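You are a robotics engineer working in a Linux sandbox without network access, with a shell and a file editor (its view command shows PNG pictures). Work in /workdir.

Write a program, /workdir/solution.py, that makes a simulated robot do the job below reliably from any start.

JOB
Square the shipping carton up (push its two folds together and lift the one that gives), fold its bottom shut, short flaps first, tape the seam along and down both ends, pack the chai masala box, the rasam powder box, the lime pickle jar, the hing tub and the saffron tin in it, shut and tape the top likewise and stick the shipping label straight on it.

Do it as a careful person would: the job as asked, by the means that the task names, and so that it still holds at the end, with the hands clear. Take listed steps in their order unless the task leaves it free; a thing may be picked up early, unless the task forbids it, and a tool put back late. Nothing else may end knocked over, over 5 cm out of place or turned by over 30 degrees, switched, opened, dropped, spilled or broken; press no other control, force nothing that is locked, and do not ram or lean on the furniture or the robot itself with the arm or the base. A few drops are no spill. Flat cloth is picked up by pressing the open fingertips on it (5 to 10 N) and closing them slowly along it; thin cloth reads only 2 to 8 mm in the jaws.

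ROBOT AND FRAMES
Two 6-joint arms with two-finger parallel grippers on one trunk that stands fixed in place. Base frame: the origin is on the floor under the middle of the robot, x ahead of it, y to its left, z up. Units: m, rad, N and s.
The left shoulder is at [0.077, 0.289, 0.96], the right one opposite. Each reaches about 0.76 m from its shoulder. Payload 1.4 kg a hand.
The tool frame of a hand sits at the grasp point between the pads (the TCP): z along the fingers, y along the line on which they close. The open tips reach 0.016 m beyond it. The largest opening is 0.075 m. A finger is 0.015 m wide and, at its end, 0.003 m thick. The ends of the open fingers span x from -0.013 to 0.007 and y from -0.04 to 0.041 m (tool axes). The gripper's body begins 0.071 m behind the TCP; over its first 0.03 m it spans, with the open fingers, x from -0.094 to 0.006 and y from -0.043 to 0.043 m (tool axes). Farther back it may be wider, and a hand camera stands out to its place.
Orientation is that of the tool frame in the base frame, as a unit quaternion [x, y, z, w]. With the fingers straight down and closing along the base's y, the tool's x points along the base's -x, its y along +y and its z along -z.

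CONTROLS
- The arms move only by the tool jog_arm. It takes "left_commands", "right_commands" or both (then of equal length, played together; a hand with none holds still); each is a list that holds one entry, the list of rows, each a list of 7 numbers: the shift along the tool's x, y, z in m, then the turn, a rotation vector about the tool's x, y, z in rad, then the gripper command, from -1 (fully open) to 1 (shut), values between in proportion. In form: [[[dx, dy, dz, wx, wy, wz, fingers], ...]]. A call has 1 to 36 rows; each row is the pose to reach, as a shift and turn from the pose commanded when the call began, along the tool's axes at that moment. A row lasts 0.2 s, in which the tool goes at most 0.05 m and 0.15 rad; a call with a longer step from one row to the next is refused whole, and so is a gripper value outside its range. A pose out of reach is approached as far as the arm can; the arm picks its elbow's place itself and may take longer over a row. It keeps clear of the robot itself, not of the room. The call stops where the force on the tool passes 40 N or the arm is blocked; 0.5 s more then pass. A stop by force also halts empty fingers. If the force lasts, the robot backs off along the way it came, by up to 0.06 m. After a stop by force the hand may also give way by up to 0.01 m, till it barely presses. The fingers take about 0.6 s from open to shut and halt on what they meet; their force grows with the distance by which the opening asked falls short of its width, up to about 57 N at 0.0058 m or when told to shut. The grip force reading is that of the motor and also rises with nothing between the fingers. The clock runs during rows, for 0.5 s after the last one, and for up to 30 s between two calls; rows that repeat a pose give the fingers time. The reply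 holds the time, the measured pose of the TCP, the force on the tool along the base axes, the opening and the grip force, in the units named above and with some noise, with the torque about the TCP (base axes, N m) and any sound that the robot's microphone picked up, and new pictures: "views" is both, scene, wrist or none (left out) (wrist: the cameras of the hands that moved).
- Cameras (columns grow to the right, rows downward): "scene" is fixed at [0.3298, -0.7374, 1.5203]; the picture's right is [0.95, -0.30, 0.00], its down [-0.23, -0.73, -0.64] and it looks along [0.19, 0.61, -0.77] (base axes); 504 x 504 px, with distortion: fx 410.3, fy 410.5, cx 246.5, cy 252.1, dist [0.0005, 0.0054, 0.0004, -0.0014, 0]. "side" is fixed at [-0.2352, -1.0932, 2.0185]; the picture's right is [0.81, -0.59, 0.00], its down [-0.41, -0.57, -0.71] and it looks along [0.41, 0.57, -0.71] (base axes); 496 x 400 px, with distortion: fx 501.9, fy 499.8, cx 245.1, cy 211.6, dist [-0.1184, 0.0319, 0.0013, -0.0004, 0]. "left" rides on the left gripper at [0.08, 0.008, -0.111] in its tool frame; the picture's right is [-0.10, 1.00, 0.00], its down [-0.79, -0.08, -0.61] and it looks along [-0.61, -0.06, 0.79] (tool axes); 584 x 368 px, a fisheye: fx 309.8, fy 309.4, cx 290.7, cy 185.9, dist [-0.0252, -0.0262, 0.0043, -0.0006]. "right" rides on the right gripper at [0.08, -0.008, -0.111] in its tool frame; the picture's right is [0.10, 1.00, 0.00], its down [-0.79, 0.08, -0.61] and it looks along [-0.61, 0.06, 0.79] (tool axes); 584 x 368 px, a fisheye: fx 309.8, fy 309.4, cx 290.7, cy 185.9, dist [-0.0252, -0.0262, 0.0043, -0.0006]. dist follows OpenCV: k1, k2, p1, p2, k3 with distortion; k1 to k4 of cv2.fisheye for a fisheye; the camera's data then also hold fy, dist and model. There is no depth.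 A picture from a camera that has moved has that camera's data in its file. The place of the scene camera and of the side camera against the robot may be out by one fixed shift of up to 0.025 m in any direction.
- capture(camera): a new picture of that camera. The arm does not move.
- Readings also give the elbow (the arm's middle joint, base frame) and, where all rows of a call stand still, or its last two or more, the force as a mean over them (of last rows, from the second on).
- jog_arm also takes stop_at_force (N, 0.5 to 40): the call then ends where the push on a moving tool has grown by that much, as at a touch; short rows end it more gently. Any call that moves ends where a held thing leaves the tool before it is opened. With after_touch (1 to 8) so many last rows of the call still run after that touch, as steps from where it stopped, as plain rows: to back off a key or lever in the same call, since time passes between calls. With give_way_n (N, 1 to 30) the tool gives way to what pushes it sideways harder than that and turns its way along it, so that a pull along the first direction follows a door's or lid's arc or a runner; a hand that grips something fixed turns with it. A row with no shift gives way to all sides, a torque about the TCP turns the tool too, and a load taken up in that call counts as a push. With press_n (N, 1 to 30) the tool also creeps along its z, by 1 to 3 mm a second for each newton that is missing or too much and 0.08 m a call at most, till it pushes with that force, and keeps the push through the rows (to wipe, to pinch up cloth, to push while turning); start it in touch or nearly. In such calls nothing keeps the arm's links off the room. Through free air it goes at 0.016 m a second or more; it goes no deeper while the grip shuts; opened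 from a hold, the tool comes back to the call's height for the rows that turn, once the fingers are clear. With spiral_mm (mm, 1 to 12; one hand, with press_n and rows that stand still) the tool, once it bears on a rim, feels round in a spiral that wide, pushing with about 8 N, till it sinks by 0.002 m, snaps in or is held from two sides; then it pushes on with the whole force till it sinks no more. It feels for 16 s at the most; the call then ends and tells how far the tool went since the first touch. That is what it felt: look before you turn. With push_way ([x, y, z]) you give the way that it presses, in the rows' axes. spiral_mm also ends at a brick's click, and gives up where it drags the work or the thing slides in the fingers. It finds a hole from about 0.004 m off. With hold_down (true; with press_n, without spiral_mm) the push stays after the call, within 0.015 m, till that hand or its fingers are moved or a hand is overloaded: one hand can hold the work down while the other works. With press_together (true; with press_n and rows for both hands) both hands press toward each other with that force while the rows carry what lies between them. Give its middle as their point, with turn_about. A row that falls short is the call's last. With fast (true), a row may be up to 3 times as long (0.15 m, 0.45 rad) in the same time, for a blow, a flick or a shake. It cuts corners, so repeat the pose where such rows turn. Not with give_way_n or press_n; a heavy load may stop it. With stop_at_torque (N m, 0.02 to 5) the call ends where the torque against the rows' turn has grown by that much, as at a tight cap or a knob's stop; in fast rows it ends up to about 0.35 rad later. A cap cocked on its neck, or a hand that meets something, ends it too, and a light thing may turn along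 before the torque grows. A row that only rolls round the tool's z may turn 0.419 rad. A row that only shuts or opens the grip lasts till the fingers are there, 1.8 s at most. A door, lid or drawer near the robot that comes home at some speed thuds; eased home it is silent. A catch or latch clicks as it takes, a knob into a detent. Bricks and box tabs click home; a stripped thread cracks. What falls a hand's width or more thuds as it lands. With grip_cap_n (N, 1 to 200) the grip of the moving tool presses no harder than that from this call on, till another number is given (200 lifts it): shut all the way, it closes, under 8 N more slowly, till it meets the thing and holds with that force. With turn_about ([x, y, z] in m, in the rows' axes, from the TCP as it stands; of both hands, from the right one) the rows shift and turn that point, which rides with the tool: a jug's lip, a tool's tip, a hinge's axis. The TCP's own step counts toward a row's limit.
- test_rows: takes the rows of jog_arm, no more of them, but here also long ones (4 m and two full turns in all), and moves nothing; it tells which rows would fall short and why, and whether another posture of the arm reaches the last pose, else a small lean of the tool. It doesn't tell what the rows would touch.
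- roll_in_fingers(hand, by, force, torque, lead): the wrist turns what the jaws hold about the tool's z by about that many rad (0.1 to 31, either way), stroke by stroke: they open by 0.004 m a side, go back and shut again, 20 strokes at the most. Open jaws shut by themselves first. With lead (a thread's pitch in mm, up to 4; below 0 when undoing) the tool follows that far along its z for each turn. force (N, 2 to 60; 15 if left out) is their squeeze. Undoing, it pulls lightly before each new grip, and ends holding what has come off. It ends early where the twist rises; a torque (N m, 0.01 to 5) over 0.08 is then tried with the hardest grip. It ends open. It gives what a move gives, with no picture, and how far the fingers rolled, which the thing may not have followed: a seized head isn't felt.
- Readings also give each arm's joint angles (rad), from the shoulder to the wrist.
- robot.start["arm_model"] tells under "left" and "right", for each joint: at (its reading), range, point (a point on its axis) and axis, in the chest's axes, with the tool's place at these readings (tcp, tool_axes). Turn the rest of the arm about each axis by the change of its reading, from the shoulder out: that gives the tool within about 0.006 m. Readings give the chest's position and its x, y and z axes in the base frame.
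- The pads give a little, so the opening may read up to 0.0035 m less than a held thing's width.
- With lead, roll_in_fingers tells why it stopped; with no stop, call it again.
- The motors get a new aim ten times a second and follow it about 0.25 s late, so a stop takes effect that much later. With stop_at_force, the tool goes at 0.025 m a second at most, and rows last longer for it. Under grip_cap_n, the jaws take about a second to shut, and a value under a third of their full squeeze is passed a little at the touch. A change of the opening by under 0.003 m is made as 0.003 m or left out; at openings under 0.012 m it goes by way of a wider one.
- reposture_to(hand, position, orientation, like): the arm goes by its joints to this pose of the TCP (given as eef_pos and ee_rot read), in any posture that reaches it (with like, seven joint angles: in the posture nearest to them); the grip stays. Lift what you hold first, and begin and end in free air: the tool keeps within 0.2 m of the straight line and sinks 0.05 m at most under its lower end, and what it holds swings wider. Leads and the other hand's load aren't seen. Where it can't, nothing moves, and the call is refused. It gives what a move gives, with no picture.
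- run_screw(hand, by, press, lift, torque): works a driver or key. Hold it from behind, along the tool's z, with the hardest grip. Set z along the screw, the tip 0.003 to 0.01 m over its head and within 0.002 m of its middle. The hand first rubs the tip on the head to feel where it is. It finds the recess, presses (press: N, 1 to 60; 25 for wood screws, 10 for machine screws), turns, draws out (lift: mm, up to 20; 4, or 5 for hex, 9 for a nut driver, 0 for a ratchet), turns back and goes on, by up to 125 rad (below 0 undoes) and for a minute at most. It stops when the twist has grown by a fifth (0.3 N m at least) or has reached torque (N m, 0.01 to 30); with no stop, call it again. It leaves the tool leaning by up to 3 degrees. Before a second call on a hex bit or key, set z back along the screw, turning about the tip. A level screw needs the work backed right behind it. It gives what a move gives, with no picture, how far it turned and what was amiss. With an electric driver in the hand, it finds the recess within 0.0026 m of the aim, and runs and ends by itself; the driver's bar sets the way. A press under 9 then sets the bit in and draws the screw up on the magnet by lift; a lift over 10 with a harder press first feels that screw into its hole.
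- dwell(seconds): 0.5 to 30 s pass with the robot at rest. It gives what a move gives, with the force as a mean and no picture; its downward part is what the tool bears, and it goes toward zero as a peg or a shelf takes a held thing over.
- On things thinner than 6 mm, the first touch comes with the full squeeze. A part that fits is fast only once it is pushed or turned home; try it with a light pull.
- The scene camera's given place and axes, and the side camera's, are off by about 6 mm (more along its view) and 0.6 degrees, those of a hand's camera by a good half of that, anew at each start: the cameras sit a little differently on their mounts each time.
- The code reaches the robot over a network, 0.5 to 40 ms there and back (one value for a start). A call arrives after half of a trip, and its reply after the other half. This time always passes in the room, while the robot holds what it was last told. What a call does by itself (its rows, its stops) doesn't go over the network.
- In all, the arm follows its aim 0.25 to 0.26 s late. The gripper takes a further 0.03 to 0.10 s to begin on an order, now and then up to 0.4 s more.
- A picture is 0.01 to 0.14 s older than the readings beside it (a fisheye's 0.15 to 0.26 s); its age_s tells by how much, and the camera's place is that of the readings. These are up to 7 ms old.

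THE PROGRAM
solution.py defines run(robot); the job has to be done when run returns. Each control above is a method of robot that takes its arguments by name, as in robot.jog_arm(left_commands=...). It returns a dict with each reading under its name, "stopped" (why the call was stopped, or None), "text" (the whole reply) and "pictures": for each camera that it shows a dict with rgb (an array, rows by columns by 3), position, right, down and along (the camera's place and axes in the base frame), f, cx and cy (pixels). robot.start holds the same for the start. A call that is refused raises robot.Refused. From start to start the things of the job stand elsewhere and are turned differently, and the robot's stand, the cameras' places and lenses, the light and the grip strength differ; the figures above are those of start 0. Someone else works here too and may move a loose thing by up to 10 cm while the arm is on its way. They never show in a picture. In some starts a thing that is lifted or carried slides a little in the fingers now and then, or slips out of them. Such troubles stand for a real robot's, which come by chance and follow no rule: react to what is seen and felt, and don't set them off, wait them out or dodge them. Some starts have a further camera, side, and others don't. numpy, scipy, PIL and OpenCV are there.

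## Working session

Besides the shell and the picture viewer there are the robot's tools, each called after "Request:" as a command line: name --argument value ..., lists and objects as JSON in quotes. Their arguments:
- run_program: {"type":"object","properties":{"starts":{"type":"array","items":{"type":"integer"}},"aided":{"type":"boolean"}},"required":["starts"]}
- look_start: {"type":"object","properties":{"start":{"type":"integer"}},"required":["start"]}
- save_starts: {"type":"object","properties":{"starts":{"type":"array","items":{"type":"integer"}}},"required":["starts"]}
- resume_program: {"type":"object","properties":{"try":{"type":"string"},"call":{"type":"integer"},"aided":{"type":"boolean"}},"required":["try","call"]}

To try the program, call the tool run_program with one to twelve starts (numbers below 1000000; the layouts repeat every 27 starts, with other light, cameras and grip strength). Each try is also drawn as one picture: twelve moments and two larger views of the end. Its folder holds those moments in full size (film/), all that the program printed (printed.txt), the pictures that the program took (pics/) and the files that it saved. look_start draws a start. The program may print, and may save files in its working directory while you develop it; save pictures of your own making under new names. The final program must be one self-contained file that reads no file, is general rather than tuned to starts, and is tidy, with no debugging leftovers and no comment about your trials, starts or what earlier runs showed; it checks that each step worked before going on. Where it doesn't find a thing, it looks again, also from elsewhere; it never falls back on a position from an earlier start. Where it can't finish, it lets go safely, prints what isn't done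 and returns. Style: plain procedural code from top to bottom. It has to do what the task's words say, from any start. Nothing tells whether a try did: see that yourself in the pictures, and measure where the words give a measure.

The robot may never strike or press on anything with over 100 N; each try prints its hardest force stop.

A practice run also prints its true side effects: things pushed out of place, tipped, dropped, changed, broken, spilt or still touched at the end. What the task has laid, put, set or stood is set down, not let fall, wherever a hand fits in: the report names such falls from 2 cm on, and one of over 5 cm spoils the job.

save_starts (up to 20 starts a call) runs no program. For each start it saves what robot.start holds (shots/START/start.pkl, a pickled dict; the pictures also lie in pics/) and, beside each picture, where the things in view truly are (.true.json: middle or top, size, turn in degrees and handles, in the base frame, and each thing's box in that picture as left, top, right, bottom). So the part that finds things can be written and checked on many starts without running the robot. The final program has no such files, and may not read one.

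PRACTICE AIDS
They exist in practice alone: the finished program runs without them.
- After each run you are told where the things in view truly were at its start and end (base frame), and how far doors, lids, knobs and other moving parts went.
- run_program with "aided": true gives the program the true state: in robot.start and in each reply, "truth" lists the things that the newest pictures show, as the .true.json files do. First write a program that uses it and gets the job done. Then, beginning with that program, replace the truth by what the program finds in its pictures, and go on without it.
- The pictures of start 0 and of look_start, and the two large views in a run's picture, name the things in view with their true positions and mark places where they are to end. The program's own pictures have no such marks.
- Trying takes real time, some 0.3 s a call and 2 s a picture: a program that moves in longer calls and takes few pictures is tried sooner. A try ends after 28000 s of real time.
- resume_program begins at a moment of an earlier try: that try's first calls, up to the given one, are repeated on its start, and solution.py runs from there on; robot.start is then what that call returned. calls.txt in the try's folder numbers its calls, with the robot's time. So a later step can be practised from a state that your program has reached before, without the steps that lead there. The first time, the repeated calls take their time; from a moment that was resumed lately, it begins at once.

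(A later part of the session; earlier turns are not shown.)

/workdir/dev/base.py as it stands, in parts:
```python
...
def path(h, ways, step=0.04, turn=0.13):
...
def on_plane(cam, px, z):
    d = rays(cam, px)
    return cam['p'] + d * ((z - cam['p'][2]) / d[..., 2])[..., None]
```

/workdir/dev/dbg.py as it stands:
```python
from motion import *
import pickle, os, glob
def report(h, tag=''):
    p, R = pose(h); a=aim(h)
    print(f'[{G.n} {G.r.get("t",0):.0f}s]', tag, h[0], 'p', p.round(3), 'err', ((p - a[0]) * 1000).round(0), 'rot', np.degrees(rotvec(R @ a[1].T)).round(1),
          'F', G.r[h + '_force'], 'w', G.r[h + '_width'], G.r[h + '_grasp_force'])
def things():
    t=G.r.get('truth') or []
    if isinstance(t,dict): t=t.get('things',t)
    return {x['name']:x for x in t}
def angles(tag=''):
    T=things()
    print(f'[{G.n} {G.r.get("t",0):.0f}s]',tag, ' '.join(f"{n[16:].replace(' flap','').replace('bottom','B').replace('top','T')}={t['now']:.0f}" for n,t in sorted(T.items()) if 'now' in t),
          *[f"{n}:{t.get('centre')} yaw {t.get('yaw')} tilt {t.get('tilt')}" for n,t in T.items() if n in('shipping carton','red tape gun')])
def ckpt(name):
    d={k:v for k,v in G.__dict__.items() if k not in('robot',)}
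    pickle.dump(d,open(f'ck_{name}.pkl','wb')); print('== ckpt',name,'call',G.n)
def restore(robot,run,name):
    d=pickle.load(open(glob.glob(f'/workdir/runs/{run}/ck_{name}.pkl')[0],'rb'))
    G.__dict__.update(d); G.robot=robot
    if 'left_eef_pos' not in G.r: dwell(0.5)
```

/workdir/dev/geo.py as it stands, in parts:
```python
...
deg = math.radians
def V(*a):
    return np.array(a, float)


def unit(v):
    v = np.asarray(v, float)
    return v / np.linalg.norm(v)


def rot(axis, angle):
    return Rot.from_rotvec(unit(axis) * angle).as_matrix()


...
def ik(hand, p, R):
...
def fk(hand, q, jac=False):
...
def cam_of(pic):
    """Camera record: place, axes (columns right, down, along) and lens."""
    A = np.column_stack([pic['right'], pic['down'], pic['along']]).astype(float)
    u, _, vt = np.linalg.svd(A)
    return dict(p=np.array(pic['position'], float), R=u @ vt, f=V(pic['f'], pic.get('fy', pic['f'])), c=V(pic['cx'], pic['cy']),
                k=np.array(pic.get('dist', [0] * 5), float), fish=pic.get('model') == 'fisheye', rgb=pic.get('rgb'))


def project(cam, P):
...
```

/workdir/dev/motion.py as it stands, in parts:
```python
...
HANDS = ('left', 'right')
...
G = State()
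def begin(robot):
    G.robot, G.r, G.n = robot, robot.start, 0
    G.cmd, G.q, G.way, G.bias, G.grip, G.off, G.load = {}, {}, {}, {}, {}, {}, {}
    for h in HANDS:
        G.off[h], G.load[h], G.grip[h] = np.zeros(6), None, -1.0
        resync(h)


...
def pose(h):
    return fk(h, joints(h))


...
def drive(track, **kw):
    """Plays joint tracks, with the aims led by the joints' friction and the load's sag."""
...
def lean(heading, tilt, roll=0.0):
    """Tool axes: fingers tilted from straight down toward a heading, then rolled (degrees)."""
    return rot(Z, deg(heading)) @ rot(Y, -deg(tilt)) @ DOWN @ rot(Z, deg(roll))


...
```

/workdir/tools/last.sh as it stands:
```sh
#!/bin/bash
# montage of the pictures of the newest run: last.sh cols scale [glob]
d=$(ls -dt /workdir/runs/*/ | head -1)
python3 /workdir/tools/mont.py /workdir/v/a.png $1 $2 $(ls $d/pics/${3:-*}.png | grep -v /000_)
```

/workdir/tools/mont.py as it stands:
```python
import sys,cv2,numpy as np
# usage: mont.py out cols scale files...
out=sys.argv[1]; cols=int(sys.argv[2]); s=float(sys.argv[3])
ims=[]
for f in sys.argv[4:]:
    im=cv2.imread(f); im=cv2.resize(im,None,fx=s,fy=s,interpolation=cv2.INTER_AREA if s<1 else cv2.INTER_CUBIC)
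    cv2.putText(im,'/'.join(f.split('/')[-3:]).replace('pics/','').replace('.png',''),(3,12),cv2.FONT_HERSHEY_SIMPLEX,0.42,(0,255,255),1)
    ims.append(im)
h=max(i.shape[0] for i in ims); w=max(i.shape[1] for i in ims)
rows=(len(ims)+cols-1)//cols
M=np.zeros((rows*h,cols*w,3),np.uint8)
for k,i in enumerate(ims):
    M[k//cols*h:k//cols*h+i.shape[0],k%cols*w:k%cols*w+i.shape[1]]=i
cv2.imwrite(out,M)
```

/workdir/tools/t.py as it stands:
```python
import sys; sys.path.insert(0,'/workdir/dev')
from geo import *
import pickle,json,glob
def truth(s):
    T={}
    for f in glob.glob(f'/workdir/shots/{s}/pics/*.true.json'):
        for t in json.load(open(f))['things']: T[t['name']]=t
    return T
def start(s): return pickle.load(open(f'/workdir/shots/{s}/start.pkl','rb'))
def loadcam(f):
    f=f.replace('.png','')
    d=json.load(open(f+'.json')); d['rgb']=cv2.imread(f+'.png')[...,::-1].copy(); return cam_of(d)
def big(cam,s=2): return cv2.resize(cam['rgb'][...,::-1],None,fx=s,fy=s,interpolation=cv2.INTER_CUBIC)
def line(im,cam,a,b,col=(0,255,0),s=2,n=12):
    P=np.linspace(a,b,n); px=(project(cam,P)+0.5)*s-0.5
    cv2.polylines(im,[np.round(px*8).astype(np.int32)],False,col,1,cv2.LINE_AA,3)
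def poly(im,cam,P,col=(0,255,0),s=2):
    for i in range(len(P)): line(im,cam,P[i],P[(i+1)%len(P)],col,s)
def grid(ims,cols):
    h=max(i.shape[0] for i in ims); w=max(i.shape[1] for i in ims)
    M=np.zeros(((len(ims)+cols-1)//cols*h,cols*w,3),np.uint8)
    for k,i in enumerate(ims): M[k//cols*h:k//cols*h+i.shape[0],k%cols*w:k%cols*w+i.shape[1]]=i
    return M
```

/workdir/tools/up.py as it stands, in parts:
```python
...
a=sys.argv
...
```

View /workdir/v/a.png

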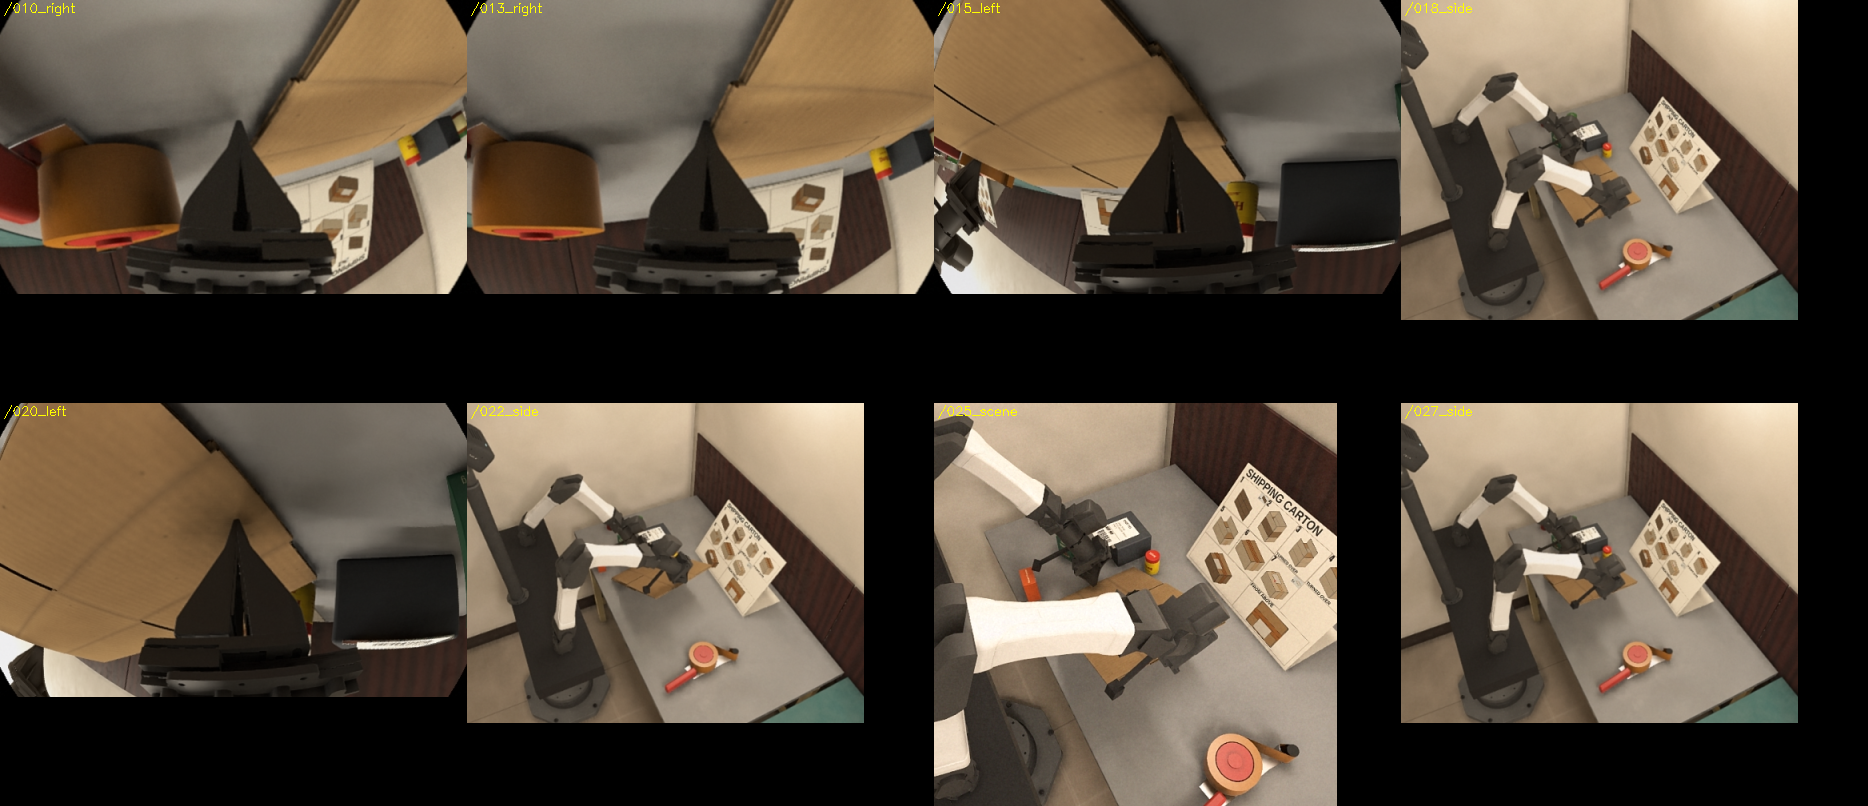

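```bash
cd /workdir
cat > solution.py <<'E'
import sys; sys.path.insert(0, '/workdir/dev')
from dbg import *
def run(robot):
    begin(robot)
    T=things(); b=T['shipping carton back wall']; ax=unit(b['axis']); u=np.cross(ax,Z)
    c=V(*b['centre'])+u*0.085
    P=np.array([c+ax*a+u*l for a in (-.136,.136) for l in (-.205,0,.205)])
    rng=np.random.default_rng(3)
    log=[]
    cams={h:cam_of(robot.start['pictures'][h]) for h in HANDS}
    mount={}
    for h in HANDS:
        p,R=pose(h); mount[h]=(R.T@(cams[h]['p']-p),R.T@cams[h]['R'])
    for k in range(26):
        track={}; goal={}
        for h in HANDS:
            s=1 if h=='left' else -1
            while True:
                p=V(rng.uniform(0.25,0.62),rng.uniform(0.08,0.3) if s>0 else rng.uniform(-0.5,-0.14),rng.uniform(0.9,1.12))
                R=lean(rng.uniform(-120,120),rng.uniform(0,55),rng.uniform(-120,120))
                q,m=ik(h,p,R)
                if m<0.12 or q[2]<0.6 or abs(q[4]-1.57)>1.0 or q[1]<-0.3: continue
                cam=dict(cams[h],p=p+R@mount[h][0],R=R@mount[h][1])
                if cam['p'][2]<0.95 or s*(cam['p'][1]+0.03)<0.09 or (s>0 and (cam['p'][1]>0.36 or q[0]<-0.05)): continue
                px=project(cam,P)
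                ok=(px[:,0]>30)&(px[:,0]<554)&(px[:,1]>8)&(px[:,1]<300)&~((abs(px[:,0]-295)<(px[:,1]-140)*0.6))
                if ok.sum()>=5 and np.abs(q-G.q[h]).max()<1.6: break
            goal[h]=q
        n=int(max(np.abs(goal[h]-G.q[h]).max() for h in HANDS)/0.1)+1
        drive({h:[(G.q[h]+(goal[h]-G.q[h])*min(1,i/n),1.0) for i in range(1,n+3)] for h in HANDS},views='wrist')
        log.append({'r':G.r,'way':dict(G.way),'cmd':dict(G.cmd)})
    pickle.dump((T,mount,log),open('log.pkl','wb'))
E
```

```text
(no output)
```

Request:
run_program --starts '[0,1,5]' --aided true

```text
start 0: the program ran to its end; ended at 89 s after 26 calls; force stops 0; side effects: none; picture: runs/010_start0/film.png
truly, at the start (base frame, m): chai masala box middle [0.561, 0.283, 0.777], turned 122.0 degrees; shipping carton inside top [0.483, -0.155, 0.828], turned -90.0 degrees; rasam powder box middle [0.375, 0.162, 0.777], turned 132.0 degrees; lime pickle jar middle [0.527, 0.02, 0.775], turned 150.0 degrees; hing tub middle [0.449, 0.174, 0.771], turned 6.0 degrees; saffron tin middle [0.573, 0.16, 0.758], turned -131.0 degrees; shipping label middle [0.653, 0.09, 0.815], turned -90.0 degrees; shipping carton left bottom flap middle [0.438, -0.12, 0.749], turned to 0.0 degrees (shut 90.0, open 0.0); shipping carton front bottom flap middle [0.434, -0.155, 0.742], turned to 0.0 degrees (shut 90.0, open 0.0); shipping carton left wall middle [0.528, -0.12, 0.749], turned to 2.0 degrees (shut 90.0, open 0.0); shipping carton back bottom flap middle [0.434, -0.325, 0.752], turned to 0.0 degrees (shut 90.0, open 0.0); shipping carton right bottom flap middle [0.438, -0.36, 0.745], turned to -0.0 degrees (shut 90.0, open 0.0); label feeder middle [0.679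, 0.09, 0.777], turned -90.0 degrees; shipping carton left top flap middle [0.618, -0.12, 0.749], turned to 0.0 degrees (shut 90.0, open 0.0); shipping carton back wall middle [0.528, -0.325, 0.752], turned to 178.0 degrees (shut 90.0, open 0.0); shipping carton front top flap middle [0.622, -0.155, 0.742], turned to 0.0 degrees (shut 90.0, open 0.0)
truly, at the end (base frame, m): shipping carton middle [0.528, -0.155, 0.742], turned -90.0 degrees; chai masala box middle [0.561, 0.283, 0.777], turned 122.0 degrees; shipping carton inside top [0.483, -0.155, 0.828], turned -90.0 degrees; rasam powder box middle [0.375, 0.162, 0.777], turned 132.0 degrees; lime pickle jar middle [0.527, 0.02, 0.775], turned 150.0 degrees; hing tub middle [0.449, 0.174, 0.771], turned 6.0 degrees; saffron tin middle [0.573, 0.16, 0.758], turned -131.0 degrees; shipping label middle [0.653, 0.09, 0.815], turned -90.0 degrees; shipping carton left bottom flap middle [0.438, -0.12, 0.749], turned to 0.0 degrees (shut 90.0, open 0.0); shipping carton front bottom flap middle [0.434, -0.155, 0.742], turned to 0.0 degrees (shut 90.0, open 0.0); shipping carton left wall middle [0.528, -0.12, 0.749], turned to 2.0 degrees (shut 90.0, open 0.0); shipping carton back bottom flap middle [0.434, -0.325, 0.752], turned to 0.0 degrees (shut 90.0, open 0.0); shipping carton right bottom flap middle [0.438, -0.36, 0.745], turned to -0.0 degrees (shut 90.0, open 0.0); shipping carton back wall middle [0.528, -0.325, 0.752], turned to 178.0 degrees (shut 90.0, open 0.0); shipping carton left top flap middle [0.618, -0.12, 0.749], turned to 0.0 degrees (shut 90.0, open 0.0); shipping carton front top flap middle [0.622, -0.155, 0.742], turned to 0.0 degrees (shut 90.0, open 0.0)
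truly, parts that move: shipping carton left bottom flap turns from 90 (shut) to 0 (open) degrees: 0 at the start, 0 to 0 on the way, 0 at the end; shipping carton front bottom flap turns from 90 (shut) to 0 (open) degrees: 0 at the start, 0 to 0 on the way, 0 at the end; shipping carton left wall turns from 90 (shut) to 0 (open) degrees: 2 at the start, 2 to 2 on the way, 2 at the end; shipping carton back bottom flap turns from 90 (shut) to 0 (open) degrees: 0 at the start, 0 to 0 on the way, 0 at the end; shipping carton right bottom flap turns from 90 (shut) to 0 (open) degrees: -0 at the start, -0 to -0 on the way, -0 at the end; shipping carton left top flap turns from 90 (shut) to 0 (open) degrees: 0 at the start, 0 to 0 on the way, 0 at the end; shipping carton back wall turns from 90 (shut) to 0 (open) degrees: 178 at the start, 178 to 178 on the way, 178 at the end; shipping carton front top flap turns from 90 (shut) to 0 (open) degrees: 0 at the start, 0 to 0 on the way, 0 at the end

start 1: the program ran to its end; ended at 93 s after 26 calls; force stops 0; side effects: none; picture: runs/010_start1/film.png
truly, at the start (base frame, m): chai masala box middle [0.359, -0.049, 0.777], turned -123.0 degrees; shipping carton inside top [0.501, -0.173, 0.828], turned -92.0 degrees; rasam powder box middle [0.432, 0.228, 0.777], turned 178.0 degrees; lime pickle jar middle [0.512, 0.034, 0.775], turned 79.0 degrees; hing tub middle [0.434, 0.069, 0.771], turned 72.0 degrees; saffron tin middle [0.459, 0.151, 0.758], turned -93.0 degrees; shipping label middle [0.598, 0.054, 0.815], turned -99.0 degrees; shipping carton left bottom flap middle [0.457, -0.137, 0.749], turned to 0.0 degrees (shut 90.0, open 0.0); shipping carton front bottom flap middle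 [0.452, -0.172, 0.742], turned to 0.0 degrees (shut 90.0, open 0.0); shipping carton back bottom flap middle [0.446, -0.342, 0.752], turned to 0.0 degrees (shut 90.0, open 0.0); shipping carton left wall middle [0.547, -0.14, 0.749], turned to 2.0 degrees (shut 90.0, open 0.0); shipping carton right bottom flap middle [0.449, -0.377, 0.745], turned to -0.0 degrees (shut 90.0, open 0.0); shipping carton back wall middle [0.54, -0.345, 0.752], turned to 178.0 degrees (shut 90.0, open 0.0); label feeder middle [0.623, 0.05, 0.777], turned -99.0 degrees; shipping carton right wall middle [0.539, -0.38, 0.745], turned to 2.0 degrees (shut 90.0, open 0.0); shipping carton left top flap middle [0.637, -0.143, 0.749], turned to 0.0 degrees (shut 90.0, open 0.0)
truly, at the end (base frame, m): shipping carton middle [0.545, -0.175, 0.742], turned -92.0 degrees; chai masala box middle [0.359, -0.049, 0.777], turned -123.0 degrees; shipping carton inside top [0.501, -0.173, 0.828], turned -92.0 degrees; rasam powder box middle [0.432, 0.228, 0.777], turned 178.0 degrees; lime pickle jar middle [0.512, 0.034, 0.775], turned 79.0 degrees; hing tub middle [0.434, 0.069, 0.771], turned 72.0 degrees; saffron tin middle [0.459, 0.151, 0.758], turned -93.0 degrees; shipping label middle [0.598, 0.054, 0.815], turned -99.0 degrees; shipping carton right bottom flap middle [0.449, -0.377, 0.745], turned to -0.0 degrees (shut 90.0, open 0.0); red tape gun middle [0.516, -0.582, 0.769], turned 21.0 degrees; shipping carton back bottom flap middle [0.446, -0.342, 0.752], turned to 0.0 degrees (shut 90.0, open 0.0); shipping carton right wall middle [0.539, -0.38, 0.745], turned to 2.0 degrees (shut 90.0, open 0.0); shipping carton back wall middle [0.54, -0.345, 0.752], turned to 178.0 degrees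 (shut 90.0, open 0.0); shipping carton right top flap middle [0.629, -0.383, 0.745], turned to -0.0 degrees (shut 90.0, open 0.0); shipping carton back top flap middle [0.634, -0.348, 0.752], turned to 0.0 degrees (shut 90.0, open 0.0); shipping carton front bottom flap middle [0.452, -0.172, 0.742], turned to 0.0 degrees (shut 90.0, open 0.0)
truly, parts that move: shipping carton left bottom flap turns from 90 (shut) to 0 (open) degrees: 0 at the start, 0 to 0 on the way, 0 at the end; shipping carton front bottom flap turns from 90 (shut) to 0 (open) degrees: 0 at the start, 0 to 0 on the way, 0 at the end; shipping carton back bottom flap turns from 90 (shut) to 0 (open) degrees: 0 at the start, 0 to 0 on the way, 0 at the end; shipping carton left wall turns from 90 (shut) to 0 (open) degrees: 2 at the start, 2 to 2 on the way, 2 at the end; shipping carton right bottom flap turns from 90 (shut) to 0 (open) degrees: -0 at the start, -0 to -0 on the way, -0 at the end; shipping carton back wall turns from 90 (shut) to 0 (open) degrees: 178 at the start, 178 to 178 on the way, 178 at the end; shipping carton right wall turns from 90 (shut) to 0 (open) degrees: 2 at the start, 2 to 2 on the way, 2 at the end; shipping carton left top flap turns from 90 (shut) to 0 (open) degrees: 0 at the start, 0 to 0 on the way, 0 at the end

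start 5: the program ran to its end; ended at 83 s after 26 calls; force stops 0; side effects: none; picture: runs/010_start5/film.png
truly, at the start (base frame, m): shipping carton middle [0.478, -0.105, 0.742], turned -90.0 degrees; chai masala box middle [0.479, 0.19, 0.777], turned -68.0 degrees; shipping carton inside top [0.433, -0.105, 0.828], turned -90.0 degrees; rasam powder box middle [0.333, 0.112, 0.777], turned 81.0 degrees; lime pickle jar middle [0.588, 0.282, 0.775], turned -138.0 degrees; hing tub middle [0.658, 0.027, 0.771], turned -71.0 degrees; saffron tin middle [0.469, 0.352, 0.758], turned 96.0 degrees; shipping label middle [0.603, 0.14, 0.815], turned -90.0 degrees; shipping carton left bottom flap middle [0.388, -0.07, 0.749], turned to 0.0 degrees (shut 90.0, open 0.0); shipping carton front bottom flap middle [0.384, -0.105, 0.742], turned to 0.0 degrees (shut 90.0, open 0.0); shipping carton left wall middle [0.478, -0.07, 0.749], turned to 2.0 degrees (shut 90.0, open 0.0); shipping carton back bottom flap middle [0.384, -0.275, 0.752], turned to 0.0 degrees (shut 90.0, open 0.0); shipping carton right bottom flap middle [0.388, -0.31, 0.745], turned to -0.0 degrees (shut 90.0, open 0.0); shipping carton back wall middle [0.478, -0.275, 0.752], turned to 178.0 degrees (shut 90.0, open 0.0); label feeder middle [0.629, 0.14, 0.777], turned -90.0 degrees; shipping carton left top flap middle [0.568, -0.07, 0.749], turned to 0.0 degrees (shut 90.0, open 0.0)
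truly, at the end (base frame, m): shipping carton middle [0.478, -0.105, 0.742], turned -90.0 degrees; chai masala box middle [0.479, 0.19, 0.777], turned -68.0 degrees; shipping carton inside top [0.433, -0.105, 0.828], turned -90.0 degrees; rasam powder box middle [0.333, 0.112, 0.777], turned 81.0 degrees; lime pickle jar middle [0.588, 0.282, 0.775], turned -138.0 degrees; hing tub middle [0.658, 0.027, 0.771], turned -71.0 degrees; saffron tin middle [0.469, 0.352, 0.758], turned 96.0 degrees; shipping label middle [0.603, 0.14, 0.815], turned -90.0 degrees; shipping carton back bottom flap middle [0.384, -0.275, 0.752], turned to 0.0 degrees (shut 90.0, open 0.0); shipping carton right bottom flap middle [0.388, -0.31, 0.745], turned to -0.0 degrees (shut 90.0, open 0.0); shipping carton back wall middle [0.478, -0.275, 0.752], turned to 178.0 degrees (shut 90.0, open 0.0); shipping carton right wall middle [0.478, -0.31, 0.745], turned to 2.0 degrees (shut 90.0, open 0.0); shipping carton front bottom flap middle [0.384, -0.105, 0.742], turned to 0.0 degrees (shut 90.0, open 0.0); shipping carton back top flap middle [0.572, -0.275, 0.752], turned to 0.0 degrees (shut 90.0, open 0.0); shipping carton right top flap middle [0.568, -0.31, 0.745], turned to -0.0 degrees (shut 90.0, open 0.0); shipping carton left bottom flap middle [0.388, -0.07, 0.749], turned to 0.0 degrees (shut 90.0, open 0.0)
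truly, parts that move: shipping carton left bottom flap turns from 90 (shut) to 0 (open) degrees: 0 at the start, 0 to 0 on the way, 0 at the end; shipping carton front bottom flap turns from 90 (shut) to 0 (open) degrees: 0 at the start, 0 to 0 on the way, 0 at the end; shipping carton left wall turns from 90 (shut) to 0 (open) degrees: 2 at the start, 2 to 2 on the way, 2 at the end; shipping carton back bottom flap turns from 90 (shut) to 0 (open) degrees: 0 at the start, 0 to 0 on the way, 0 at the end; shipping carton right bottom flap turns from 90 (shut) to 0 (open) degrees: -0 at the start, -0 to -0 on the way, -0 at the end; shipping carton back wall turns from 90 (shut) to 0 (open) degrees: 178 at the start, 178 to 178 on the way, 178 at the end; shipping carton left top flap turns from 90 (shut) to 0 (open) degrees: 0 at the start, 0 to 0 on the way, 0 at the end; shipping carton right wall turns from 90 (shut) to 0 (open) degrees: 2 at the start, 2 to 2 on the way, 2 at the end
```

```bash
cd /workdir && python3 tools/mont.py v/a.png 4 0.75 $(ls runs/010_start5/pics/0{02,03,04,05,06,07}_*.png) && python3 - <<'E'
import cv2,numpy as np
a=cv2.imread('/workdir/v/a.png')
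b=cv2.resize(cv2.imread('/workdir/runs/009_start5/pics/010_right.png')[0:200,290:584],None,fx=3,fy=3,interpolation=cv2.INTER_CUBIC)
c=cv2.resize(cv2.imread('/workdir/runs/007_start5/pics/007_left.png')[0:200,60:350],None,fx=3,fy=3,interpolation=cv2.INTER_CUBIC)
cv2.imwrite('/workdir/v/a.png',np.vstack([a,np.hstack([b,c])[:,:a.shape[1]]]))
E
```

```text
ls: cannot access 'runs/010_start5/pics/004_*.png': No such file or directory
ls: cannot access 'runs/010_start5/pics/007_*.png': No such file or directory
```

View /workdir/v/a.png

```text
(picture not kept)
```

```bash
cd /workdir && ls dev tools runs && cat > dev/vision.py <<'E'
from geo import *
from scipy.ndimage import map_coordinates
from scipy.optimize import least_squares

TABLE = 0.74
LONG, WIDE, FLAP, CARD = 0.24, 0.17, 0.085, 0.004


def brown(cam):
    """Per pixel: how much redder than blue, a linear measure that is about zero on the grey table."""
    if 'brown' not in cam:
        im = cv2.GaussianBlur(cam['rgb'].astype(np.float32), (0, 0), 0.7)
        cam['im'] = im
        cam['brown'] = im[..., 0] - im[..., 2]
        lg = np.log(im + 4)
        cam['rb'], cam['rg'] = lg[..., 0] - lg[..., 2], lg[..., 0] - lg[..., 1]
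    return cam['brown']


def sample(img, px):
    return map_coordinates(img, [px[..., 1], px[..., 0]], order=1, mode='nearest')


def flat_edges(m=(0.136, 0.132, 0.003, 0.003)):
    """Outline of the flat carton's upper face: points, edge directions, outward directions (x to the top, y to the left fold)."""
    lo, sh, g1, g2 = m
    def z(y):
        return 0.0139 - max(0.0, y - 0.035) * 0.035
    segs = []
    for s in (-1, 1):
        segs += [((s * lo, -0.205 + g1), (s * lo, 0.035 - g1), s * X), ((s * sh, 0.035 + g2), (s * sh, 0.205 - g2), s * X),
                 ((s * 0.053, -0.205 + g1), (s * lo, -0.205 + g1), -Y), ((s * 0.05, 0.205 - g2), (s * sh, 0.205 - g2), Y)]
    segs += [((-0.049, -0.205), (0.049, -0.205), -Y), ((-0.045, 0.205), (0.045, 0.205), Y)]
    P, D, N = [], [], []
    for (a, b, n), k in zip(segs, [14, 10, 6, 6] * 2 + [6, 6]):
        a, b = V(*a, z(a[1])), V(*b, z(b[1]))
        for t in (np.arange(k) + 0.5) / k:
            P.append(a + (b - a) * t)
            D.append(unit(b - a))
            N.append(n)
    return np.array(P), np.array(D), np.array(N)


def find_edges(cam, P, D, N, reach):
    """Searches across each projected edge for the step from card to something else."""
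    f = brown(cam)
    px = project(cam, P)
    t = project(cam, P + D * 0.002) - px
    n = np.stack([t[:, 1], -t[:, 0]], 1) / (np.linalg.norm(t, axis=1, keepdims=True) + 1e-9)
    n *= np.sign(((project(cam, P + N * 0.002) - px) * n).sum(1) + 1e-12)[:, None]
    s = np.arange(-reach - 4, reach + 4.01, 0.5)
    Q = px[:, None] + n[:, None] * s[None, :, None]
    v = sample(f, Q)
    g = v[:, :-4] - v[:, 4:]
    k = np.arange(8, len(s) - 8)
    inner, outer = Q[:, k - 6], Q[:, k + 8]
    rb, rg = sample(cam['rb'], inner), sample(cam['rg'], inner)
    card = (rb > 0.35) & (rb < 1.05) & (rg > 0.1) & (rg < 0.42)
    score = g[:, k - 2] * card * (1 - 0.4 * np.abs(s[k]) / (reach + 1))
    best = score.argmax(1)
    i, j = np.arange(len(P)), k[best] - 2
    a, b, c = g[i, j - 1], g[i, j], g[i, j + 1]
    off = s[k[best]] + 0.25 * np.clip((a - c) / np.minimum(a - 2 * b + c, -1e-6), -2, 2)
    hit = px + n * off[:, None]
    H, W = f.shape
    inside = sample(f, hit - n * 3)
    far = sample(cam['im'][..., 1], hit + n * 7)
    ok = (score[i, best] > 0.2 * inside) & (inside > 25) & (far > 0.42 * sample(cam['im'][..., 1], hit - n * 3))
    ok &= (hit[:, 0] > 4) & (hit[:, 0] < W - 5) & (hit[:, 1] > 4) & (hit[:, 1] < H - 5) & (((P - cam['p']) @ cam['R'][:, 2]) > 0.02)
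    return ok, hit, n
E
cat > tools/pnp.py <<'E'
from t import *
from vision import *
def moved(cam,x): return dict(cam,p=cam['p']+x[:3],R=Rot.from_rotvec(x[3:6]).as_matrix()@cam['R'])
def pnp(cam,P,D,N):
    brown(cam); x=np.zeros(6)
    for reach in (36,30,20,10,5,3):
        ok,hit,n=find_edges(moved(cam,x),P,D,N,reach)
        if ok.sum()<25: return None
        f=lambda x: np.r_[((project(moved(cam,x),P[ok])-hit[ok])*n[ok]).sum(1),x[:3]/0.02*reach/10,x[3:]/0.1*reach/10]
        s=least_squares(f,x,loss='cauchy',f_scale=max(0.4,reach/8)); x=s.x
    r=f(x)[:-6]; g=np.abs(r)<1.2
    idx=np.where(ok)[0][g]
    return x,idx,hit[idx],n[idx],r[g].std()
if __name__=='__main__':
  out={}
  for s in (0,1,5):
    T,mount,log=pickle.load(open(f'/workdir/runs/010_start{s}/log.pkl','rb'))
    T=truth(s); b=T['shipping carton back wall']; l=T['shipping carton left wall']
    u=unit((V(*l['centre'])-V(*b['centre']))*V(1,1,0)); c=V(*b['centre'])+u*0.085; c[2]=TABLE
    A=np.column_stack([np.cross(u,Z),u,Z])
    P,D,N=flat_edges(); P=c+P@A.T; D=D@A.T; N=N@A.T
    for h in ('left','right'):
        L=[]
        for e in log:
            cam=cam_of(e['r']['pictures'][h]); res=pnp(cam,P,D,N)
            if res is None or len(res[1])<50: continue
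            x=res[0]; r=e['r']; p=V(*r[h+'_eef_pos']); R=Rot.from_quat(r[h+'_ee_rot']).as_matrix()
            dR=Rot.from_rotvec(x[3:]).as_matrix(); dt=cam['p']+x[:3]+dR@(p-cam['p'])-p
            L.append(dict(cam={k:cam[k] for k in('p','R','f','c','k','fish')},p=p,R=R,q=ik(h,p,R)[0],way=e['way'][h],idx=res[1],hit=res[2],n=res[3],x=x,dt=dt,sd=res[4]))
        out[s,h]=(c,A,L)
        dts=np.array([e['dt'] for e in L])*1e3; rs=np.degrees(np.array([e['R'].T@e['x'][3:] for e in L]))
        print(s,h,len(L),'px sd %.2f'%np.mean([e['sd'] for e in L]),'tcp err mean',dts.mean(0).round(1),'sd',dts.std(0).round(1),'rot(tool) mean',rs.mean(0).round(1),'sd',rs.std(0).round(1))
  pickle.dump(out,open('/workdir/v/pnp.pkl','wb'))
E
cd tools && time python3 pnp.py
```

```text
dev:
__pycache__
base.py
dbg.py
geo.py
motion.py

runs:
003_start0
004_start0
004_start1
005_start0
005_start1
006_start0
007_start5
008_start5
009_start5
010_start0
010_start1
010_start5

tools:
last.sh
mont.py
t.py
up.py
0 left 25 px sd 0.30 tcp err mean [ 2.5 -1.3 -8.3] sd [4.2 3.  5. ] rot(tool) mean [ 2.4  0.9 -0.5] sd [1.  1.3 0.8]
0 right 26 px sd 0.25 tcp err mean [-1.7 -1.8 -0.6] sd [1.4 2.7 2.7] rot(tool) mean [ 1.5 -0.9  0.8] sd [0.5 1.4 0.6]
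1 left 25 px sd 0.32 tcp err mean [10.8 -4.  -0.5] sd [5.1 9.1 3.3] rot(tool) mean [-1.1 -0.7 -1.2] sd [0.7 1.  0.8]
1 right 26 px sd 0.23 tcp err mean [ 1.7 -1.  -2.7] sd [2.5 6.6 4.5] rot(tool) mean [2.  2.9 0.1] sd [2.5 1.7 1. ]
5 left 26 px sd 0.26 tcp err mean [-1.4 -9.9  1.3] sd [2.8 2.1 3.1] rot(tool) mean [-1.1 -2.7  1.5] sd [1.6 0.8 0.8]
5 right 25 px sd 0.29 tcp err mean [-0.1 -3.1  1.3] sd [1.7 3.7 3.5] rot(tool) mean [-0.1  0.3 -2.5] sd [0.7 0.5 0.5]
real	0m8.118s
user	0m6.855s
sys	0m0.513s
```

```bash
cd /workdir/tools && cat > errmodel.py <<'E'
from t import *
from vision import *
out=pickle.load(open('/workdir/v/pnp.pkl','rb'))
def grav(h,q):
    # rough gravity torques per joint
    s=1 if h=='right' else -1
    p,R,J=fk(h,q,True)
    com=R@V(-0.04,0,-0.12); F=-Z*9.81*1.2
    t=J.T@np.r_[F,np.cross(com,F)]
    e=0.264*math.sin(q[1]); f=0.252*math.sin(q[1]+q[2]-0.24)
    t[1]+=9.81*(1.3*e/2+1.3*(e+f*0.7)); t[2]+=9.81*1.3*f*0.7
    return t
def model(h,e,x,parts):
    q=e['q']; dq=np.zeros(6); i=0; out=[]
    if 'off' in parts: dq=dq+x[i:i+6]; i+=6
    if 'grav' in parts: dq=dq+x[i:i+6]*grav(h,q)/V(1,8,4,1,1,1); i+=6
    if 'way' in parts: dq=dq+x[i:i+6]*e['way']; i+=6
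    if 'gain' in parts: dq=dq+x[i:i+6]*(q-V(0.3,0.4,1.5,0.8,1.57,0)); i+=6
    if 'sin' in parts: dq=dq+x[i:i+6]*np.sin(q)+x[i+6:i+12]*np.cos(q); i+=12
    p,R=fk(h,q+dq)
    if 'base' in parts:
        B=Rot.from_rotvec(x[i+3:i+6]).as_matrix(); o=V(0.06,0.3 if h=='left' else -0.3,0.96); p=o+B@(p-o)+x[i:i+3]*0.3; R=B@R; i+=6
    mp=e['R'].T@(e['cam']['p']-e['p']); mR=e['R'].T@e['cam']['R']
    if 'mount' in parts: mp=mp+x[i:i+3]*0.3; mR=Rot.from_rotvec(x[i+3:i+6]).as_matrix()@mR; i+=6
    return dict(e['cam'],p=p+R@mp,R=R@mR),i
if __name__=='__main__':
  P0,_,_=flat_edges()
  for key,(c,A,L) in out.items():
    P=c+P0@A.T; h=key[1]; print(key)
    for parts in (['off'],['off','mount'],['off','mount','grav'],['off','mount','way'],['off','mount','gain'],['off','mount','base'],['off','mount','grav','way','base']):
        n=model(h,L[0],np.zeros(60),parts)[1]
        def f(x): return np.concatenate([((project(model(h,e,x,parts)[0],P[e['idx'][::3]])-e['hit'][::3])*e['n'][::3]).sum(1) for e in L]+[x/0.05])
        s=least_squares(f,np.zeros(n),loss='soft_l1',max_nfev=12)
        print('  ',parts,'rms %.2f'%s.fun[:-n].std(),(s.x*1e3).round(0).astype(int).reshape(-1,6).tolist() if len(parts) in (2,5) else '')
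E
time python3 errmodel.py
```

```text
(0, 'left')
   ['off'] rms 2.01 
   ['off', 'mount'] rms 1.68 [[-10, 27, 3, 21, -16, -4], [-19, 15, -33, 12, 9, -7]]
   ['off', 'mount', 'grav'] rms 1.37 
   ['off', 'mount', 'way'] rms 1.22 
   ['off', 'mount', 'gain'] rms 1.32 
   ['off', 'mount', 'base'] rms 1.05 
   ['off', 'mount', 'grav', 'way', 'base'] rms 0.85 [[-2, 16, 6, 20, -18, 0], [0, 6, 4, 11, -1, 0], [-4, -3, -1, 0, -2, -4], [22, -3, 6, 7, -14, 2], [-7, 6, -1, 10, -1, -3]]
(0, 'right')
   ['off'] rms 1.60 
   ['off', 'mount'] rms 1.11 [[17, 5, -1, -26, 36, 39], [23, 1, -7, -3, -11, -6]]
   ['off', 'mount', 'grav'] rms 0.87 
   ['off', 'mount', 'way'] rms 0.86 
   ['off', 'mount', 'gain'] rms 0.89 
   ['off', 'mount', 'base'] rms 0.87 
   ['off', 'mount', 'grav', 'way', 'base'] rms 0.57 [[6, 4, 26, -27, 34, 17], [0, 6, -23, 14, 8, -1], [-3, -1, -1, -1, -4, -4], [-21, 2, -4, 0, -13, 6], [7, 4, 5, -5, -4, 12]]
(1, 'left')
   ['off'] rms 1.63 
   ['off', 'mount'] rms 1.29 [[16, 23, -11, -37, 22, 12], [-2, 13, -20, 6, -5, -23]]
   ['off', 'mount', 'grav'] rms 1.24 
   ['off', 'mount', 'way'] rms 1.15 
   ['off', 'mount', 'gain'] rms 1.26 
   ['off', 'mount', 'base'] rms 1.24 
   ['off', 'mount', 'grav', 'way', 'base'] rms 1.14 [[6, 5, -6, -31, 18, 14], [0, 8, -2, 6, 11, 72], [-3, -1, -1, -2, -3, -2], [-5, -2, -6, -1, -4, -6], [-6, 12, 4, 5, -4, -21]]
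(1, 'right')
   ['off'] rms 2.80 
   ['off', 'mount'] rms 2.38 [[10, 5, -4, 43, 61, 10], [-47, 13, -12, 1, 20, 3]]
   ['off', 'mount', 'grav'] rms 1.90 
   ['off', 'mount', 'way'] rms 1.91 
   ['off', 'mount', 'gain'] rms 1.23 
   ['off', 'mount', 'base'] rms 0.98 
   ['off', 'mount', 'grav', 'way', 'base'] rms 0.50 [[10, 6, 5, 48, 69, 13], [0, 7, -1, 17, 20, 6], [-4, -2, 0, -2, -3, -4], [50, 10, 5, -1, -13, 10], [8, 5, 10, -5, -1, 11]]
(5, 'left')
   ['off'] rms 1.73 
   ['off', 'mount'] rms 1.29 [[-1, 17, 3, -54, -30, -19], [4, -12, -29, -7, -7, 7]]
   ['off', 'mount', 'grav'] rms 1.17 
   ['off', 'mount', 'way'] rms 1.05 
   ['off', 'mount', 'gain'] rms 1.07 
   ['off', 'mount', 'base'] rms 1.12 
   ['off', 'mount', 'grav', 'way', 'base'] rms 0.68 [[-6, -9, 47, -59, -39, -15], [0, 13, -24, 9, 13, 31], [-3, -1, 0, -2, -3, -4], [-25, -9, -5, 8, -18, 6], [-6, -3, -4, -2, -2, 13]]
(5, 'right')
   ['off'] rms 2.17 
   ['off', 'mount'] rms 1.52 [[-5, 15, -3, 9, -5, -18], [-6, -14, -25, 11, -3, -32]]
   ['off', 'mount', 'grav'] rms 1.48 
   ['off', 'mount', 'way'] rms 1.14 
   ['off', 'mount', 'gain'] rms 1.11 
   ['off', 'mount', 'base'] rms 1.18 
   ['off', 'mount', 'grav', 'way', 'base'] rms 0.67 [[-1, -12, 16, 19, -4, -37], [0, 15, -5, 16, 23, 26], [-3, -1, 0, -1, -4, -5], [28, 0, -2, -3, -15, -1], [9, -9, -5, 5, -5, -9]]
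real	0m51.393s
user	1m5.231s
sys	0m0.161s
```

```bash
cd /workdir && rm dev/base.py && cat >> dev/vision.py <<'E'


def finger_tips(rgb, guess):
    """Picture places of the two open fingertips, from a picture in which only the gripper is dark."""
    g = cv2.resize(rgb.astype(np.float32).mean(2), None, fx=4, fy=4, interpolation=cv2.INTER_LINEAR)
    out = []
    for u, v in np.round(np.asarray(guess) * 4).astype(int):
        w = g[v - 80:v + 160, u - 100:u + 100]
        dark, light = np.percentile(w[200:], 15), np.median(w[:30])
        n, lab = cv2.connectedComponents((w < (dark + light) / 2).astype(np.uint8))
        body = lab == 1 + np.argmax([(lab[-1] == k).sum() for k in range(1, n)] or [0])
        width = body.sum(1)
        top = int(np.argmax(width >= 12))
        if light < dark * 1.5 or top < 5 or width[top + 24] > 70:
            return None
        out.append(((u - 100 + np.nonzero(body[top + 4:top + 12])[1].mean() + 0.5) / 4 - 0.5, (v - 80 + top + 0.5) / 4 - 0.5))
    return np.array(out)
E
cd tools && python3 - <<'E'
from t import *
from vision import *
for h,guess in (('right',[(212,150),(372,163)]),('left',[(212,160),(372,150)])):
    L=[]; M=[]
    for s in range(27):
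        d=start(s); cam=cam_of(d['pictures'][h])
        p=V(*d[h+'_eef_pos']); R=Rot.from_quat(d[h+'_ee_rot']).as_matrix()
        M.append(np.r_[R.T@(cam['p']-p),(R.T@cam['R']).ravel()])
        t=finger_tips(cam['rgb'],guess)
        if t is not None: L.append(t)
    L=np.array(L); m=np.mean(M,0); print(h,len(L),L.mean(0).round(1).tolist(),L.std(0).round(1).tolist(),'span',np.linalg.norm(L[:,0]-L[:,1],axis=1).std())
    print(m[:3],m[3:].reshape(3,3).T.round(4).tolist())
    c=dict(cam,p=m[:3],R=m[3:].reshape(3,3)); print(on_plane(c,L.mean(0),0.016))
E
```

```text
right 23 [[210.0, 142.1], [370.3, 155.0]] [[4.2, 5.2], [6.2, 4.9]] span 5.615973327768171
[ 0.0805 -0.0078 -0.1115] [[0.0975, 0.9952, -0.0], [-0.7872, 0.0771, -0.6119], [-0.609, 0.0597, 0.7909]]
[[ 0.0052 -0.0395  0.016 ]
 [ 0.0055  0.0392  0.016 ]]
left 16 [[211.4, 152.2], [372.5, 141.3]] [[11.6, 5.3], [3.9, 3.9]] span 11.872675965545586
[ 0.0805  0.0078 -0.11  ] [[-0.0976, 0.9952, -0.0003], [-0.787, -0.0773, -0.6121], [-0.6092, -0.0595, 0.7908]]
[[ 0.0079 -0.0381  0.016 ]
 [ 0.0065  0.0397  0.016 ]]
```

```bash
cd /workdir/tools && cat >> t.py <<'E'
def flat_truth(s):
    T=truth(s); b=T['shipping carton back wall']; l=T['shipping carton left wall']
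    u=unit((V(*l['centre'])-V(*b['centre']))*V(1,1,0)); c=V(*b['centre'])+u*0.085
    return V(c[0],c[1],math.atan2(u[1],u[0])-math.pi/2)
E
python3 - <<'E'
from t import *
from vision import *
for n in ('scene','right','side'):
  S=[]
  for s in range(27):
    d=start(s); cam=cam_of(d['pictures'][n]); brown(cam); x=flat_truth(s)
    A=rot(Z,x[2]); P=V(x[0],x[1],0.752)+np.array([[a,b,0] for a in np.linspace(-.1,.1,9) for b in np.linspace(-.17,.17,15)])@A.T
    px=project(cam,P); rb=sample(cam['rb'],px); rg=sample(cam['rg'],px); g=sample(cam['im'][...,1],px); k=rb>np.percentile(rb,90)-0.15
    Q=V(x[0],x[1],0.74)+np.array([[a,b,0] for a in np.linspace(-.1,.2,9) for b in (-.25,.25,-.28,.28)])@A.T; qx=project(cam,Q)
    S.append([np.median(rb[k]),np.median(rg[k]),np.median(g[k]),np.median(sample(cam['rb'],qx)),np.median(sample(cam['rg'],qx)),np.median(sample(cam['im'][...,1],qx))])
  S=np.array(S); print(n,'card rb rg g | table rb rg g'); print(S.min(0).round(2),S.max(0).round(2)); dd=S[:,:2]-S[:,3:5]; print(' diff',dd.min(0).round(2),dd.max(0).round(2))
E
```

```text
scene card rb rg g | table rb rg g
[  0.49   0.16 105.    -0.05  -0.03  94.47] [  0.73   0.3  151.39   0.22   0.12 153.66]
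 diff [0.37 0.11] [0.56 0.22]
right card rb rg g | table rb rg g
[  0.39   0.11 103.07  -0.09  -0.06  58.36] [  0.7    0.27 156.62   0.23   0.08 152.74]
 diff [0.41 0.15] [0.56 0.22]
side card rb rg g | table rb rg g
[  0.46   0.16 106.84  -0.08  -0.04 107.48] [  0.74   0.29 173.93   0.29   0.11 188.05]
 diff [0.37 0.12] [0.56 0.22]
```

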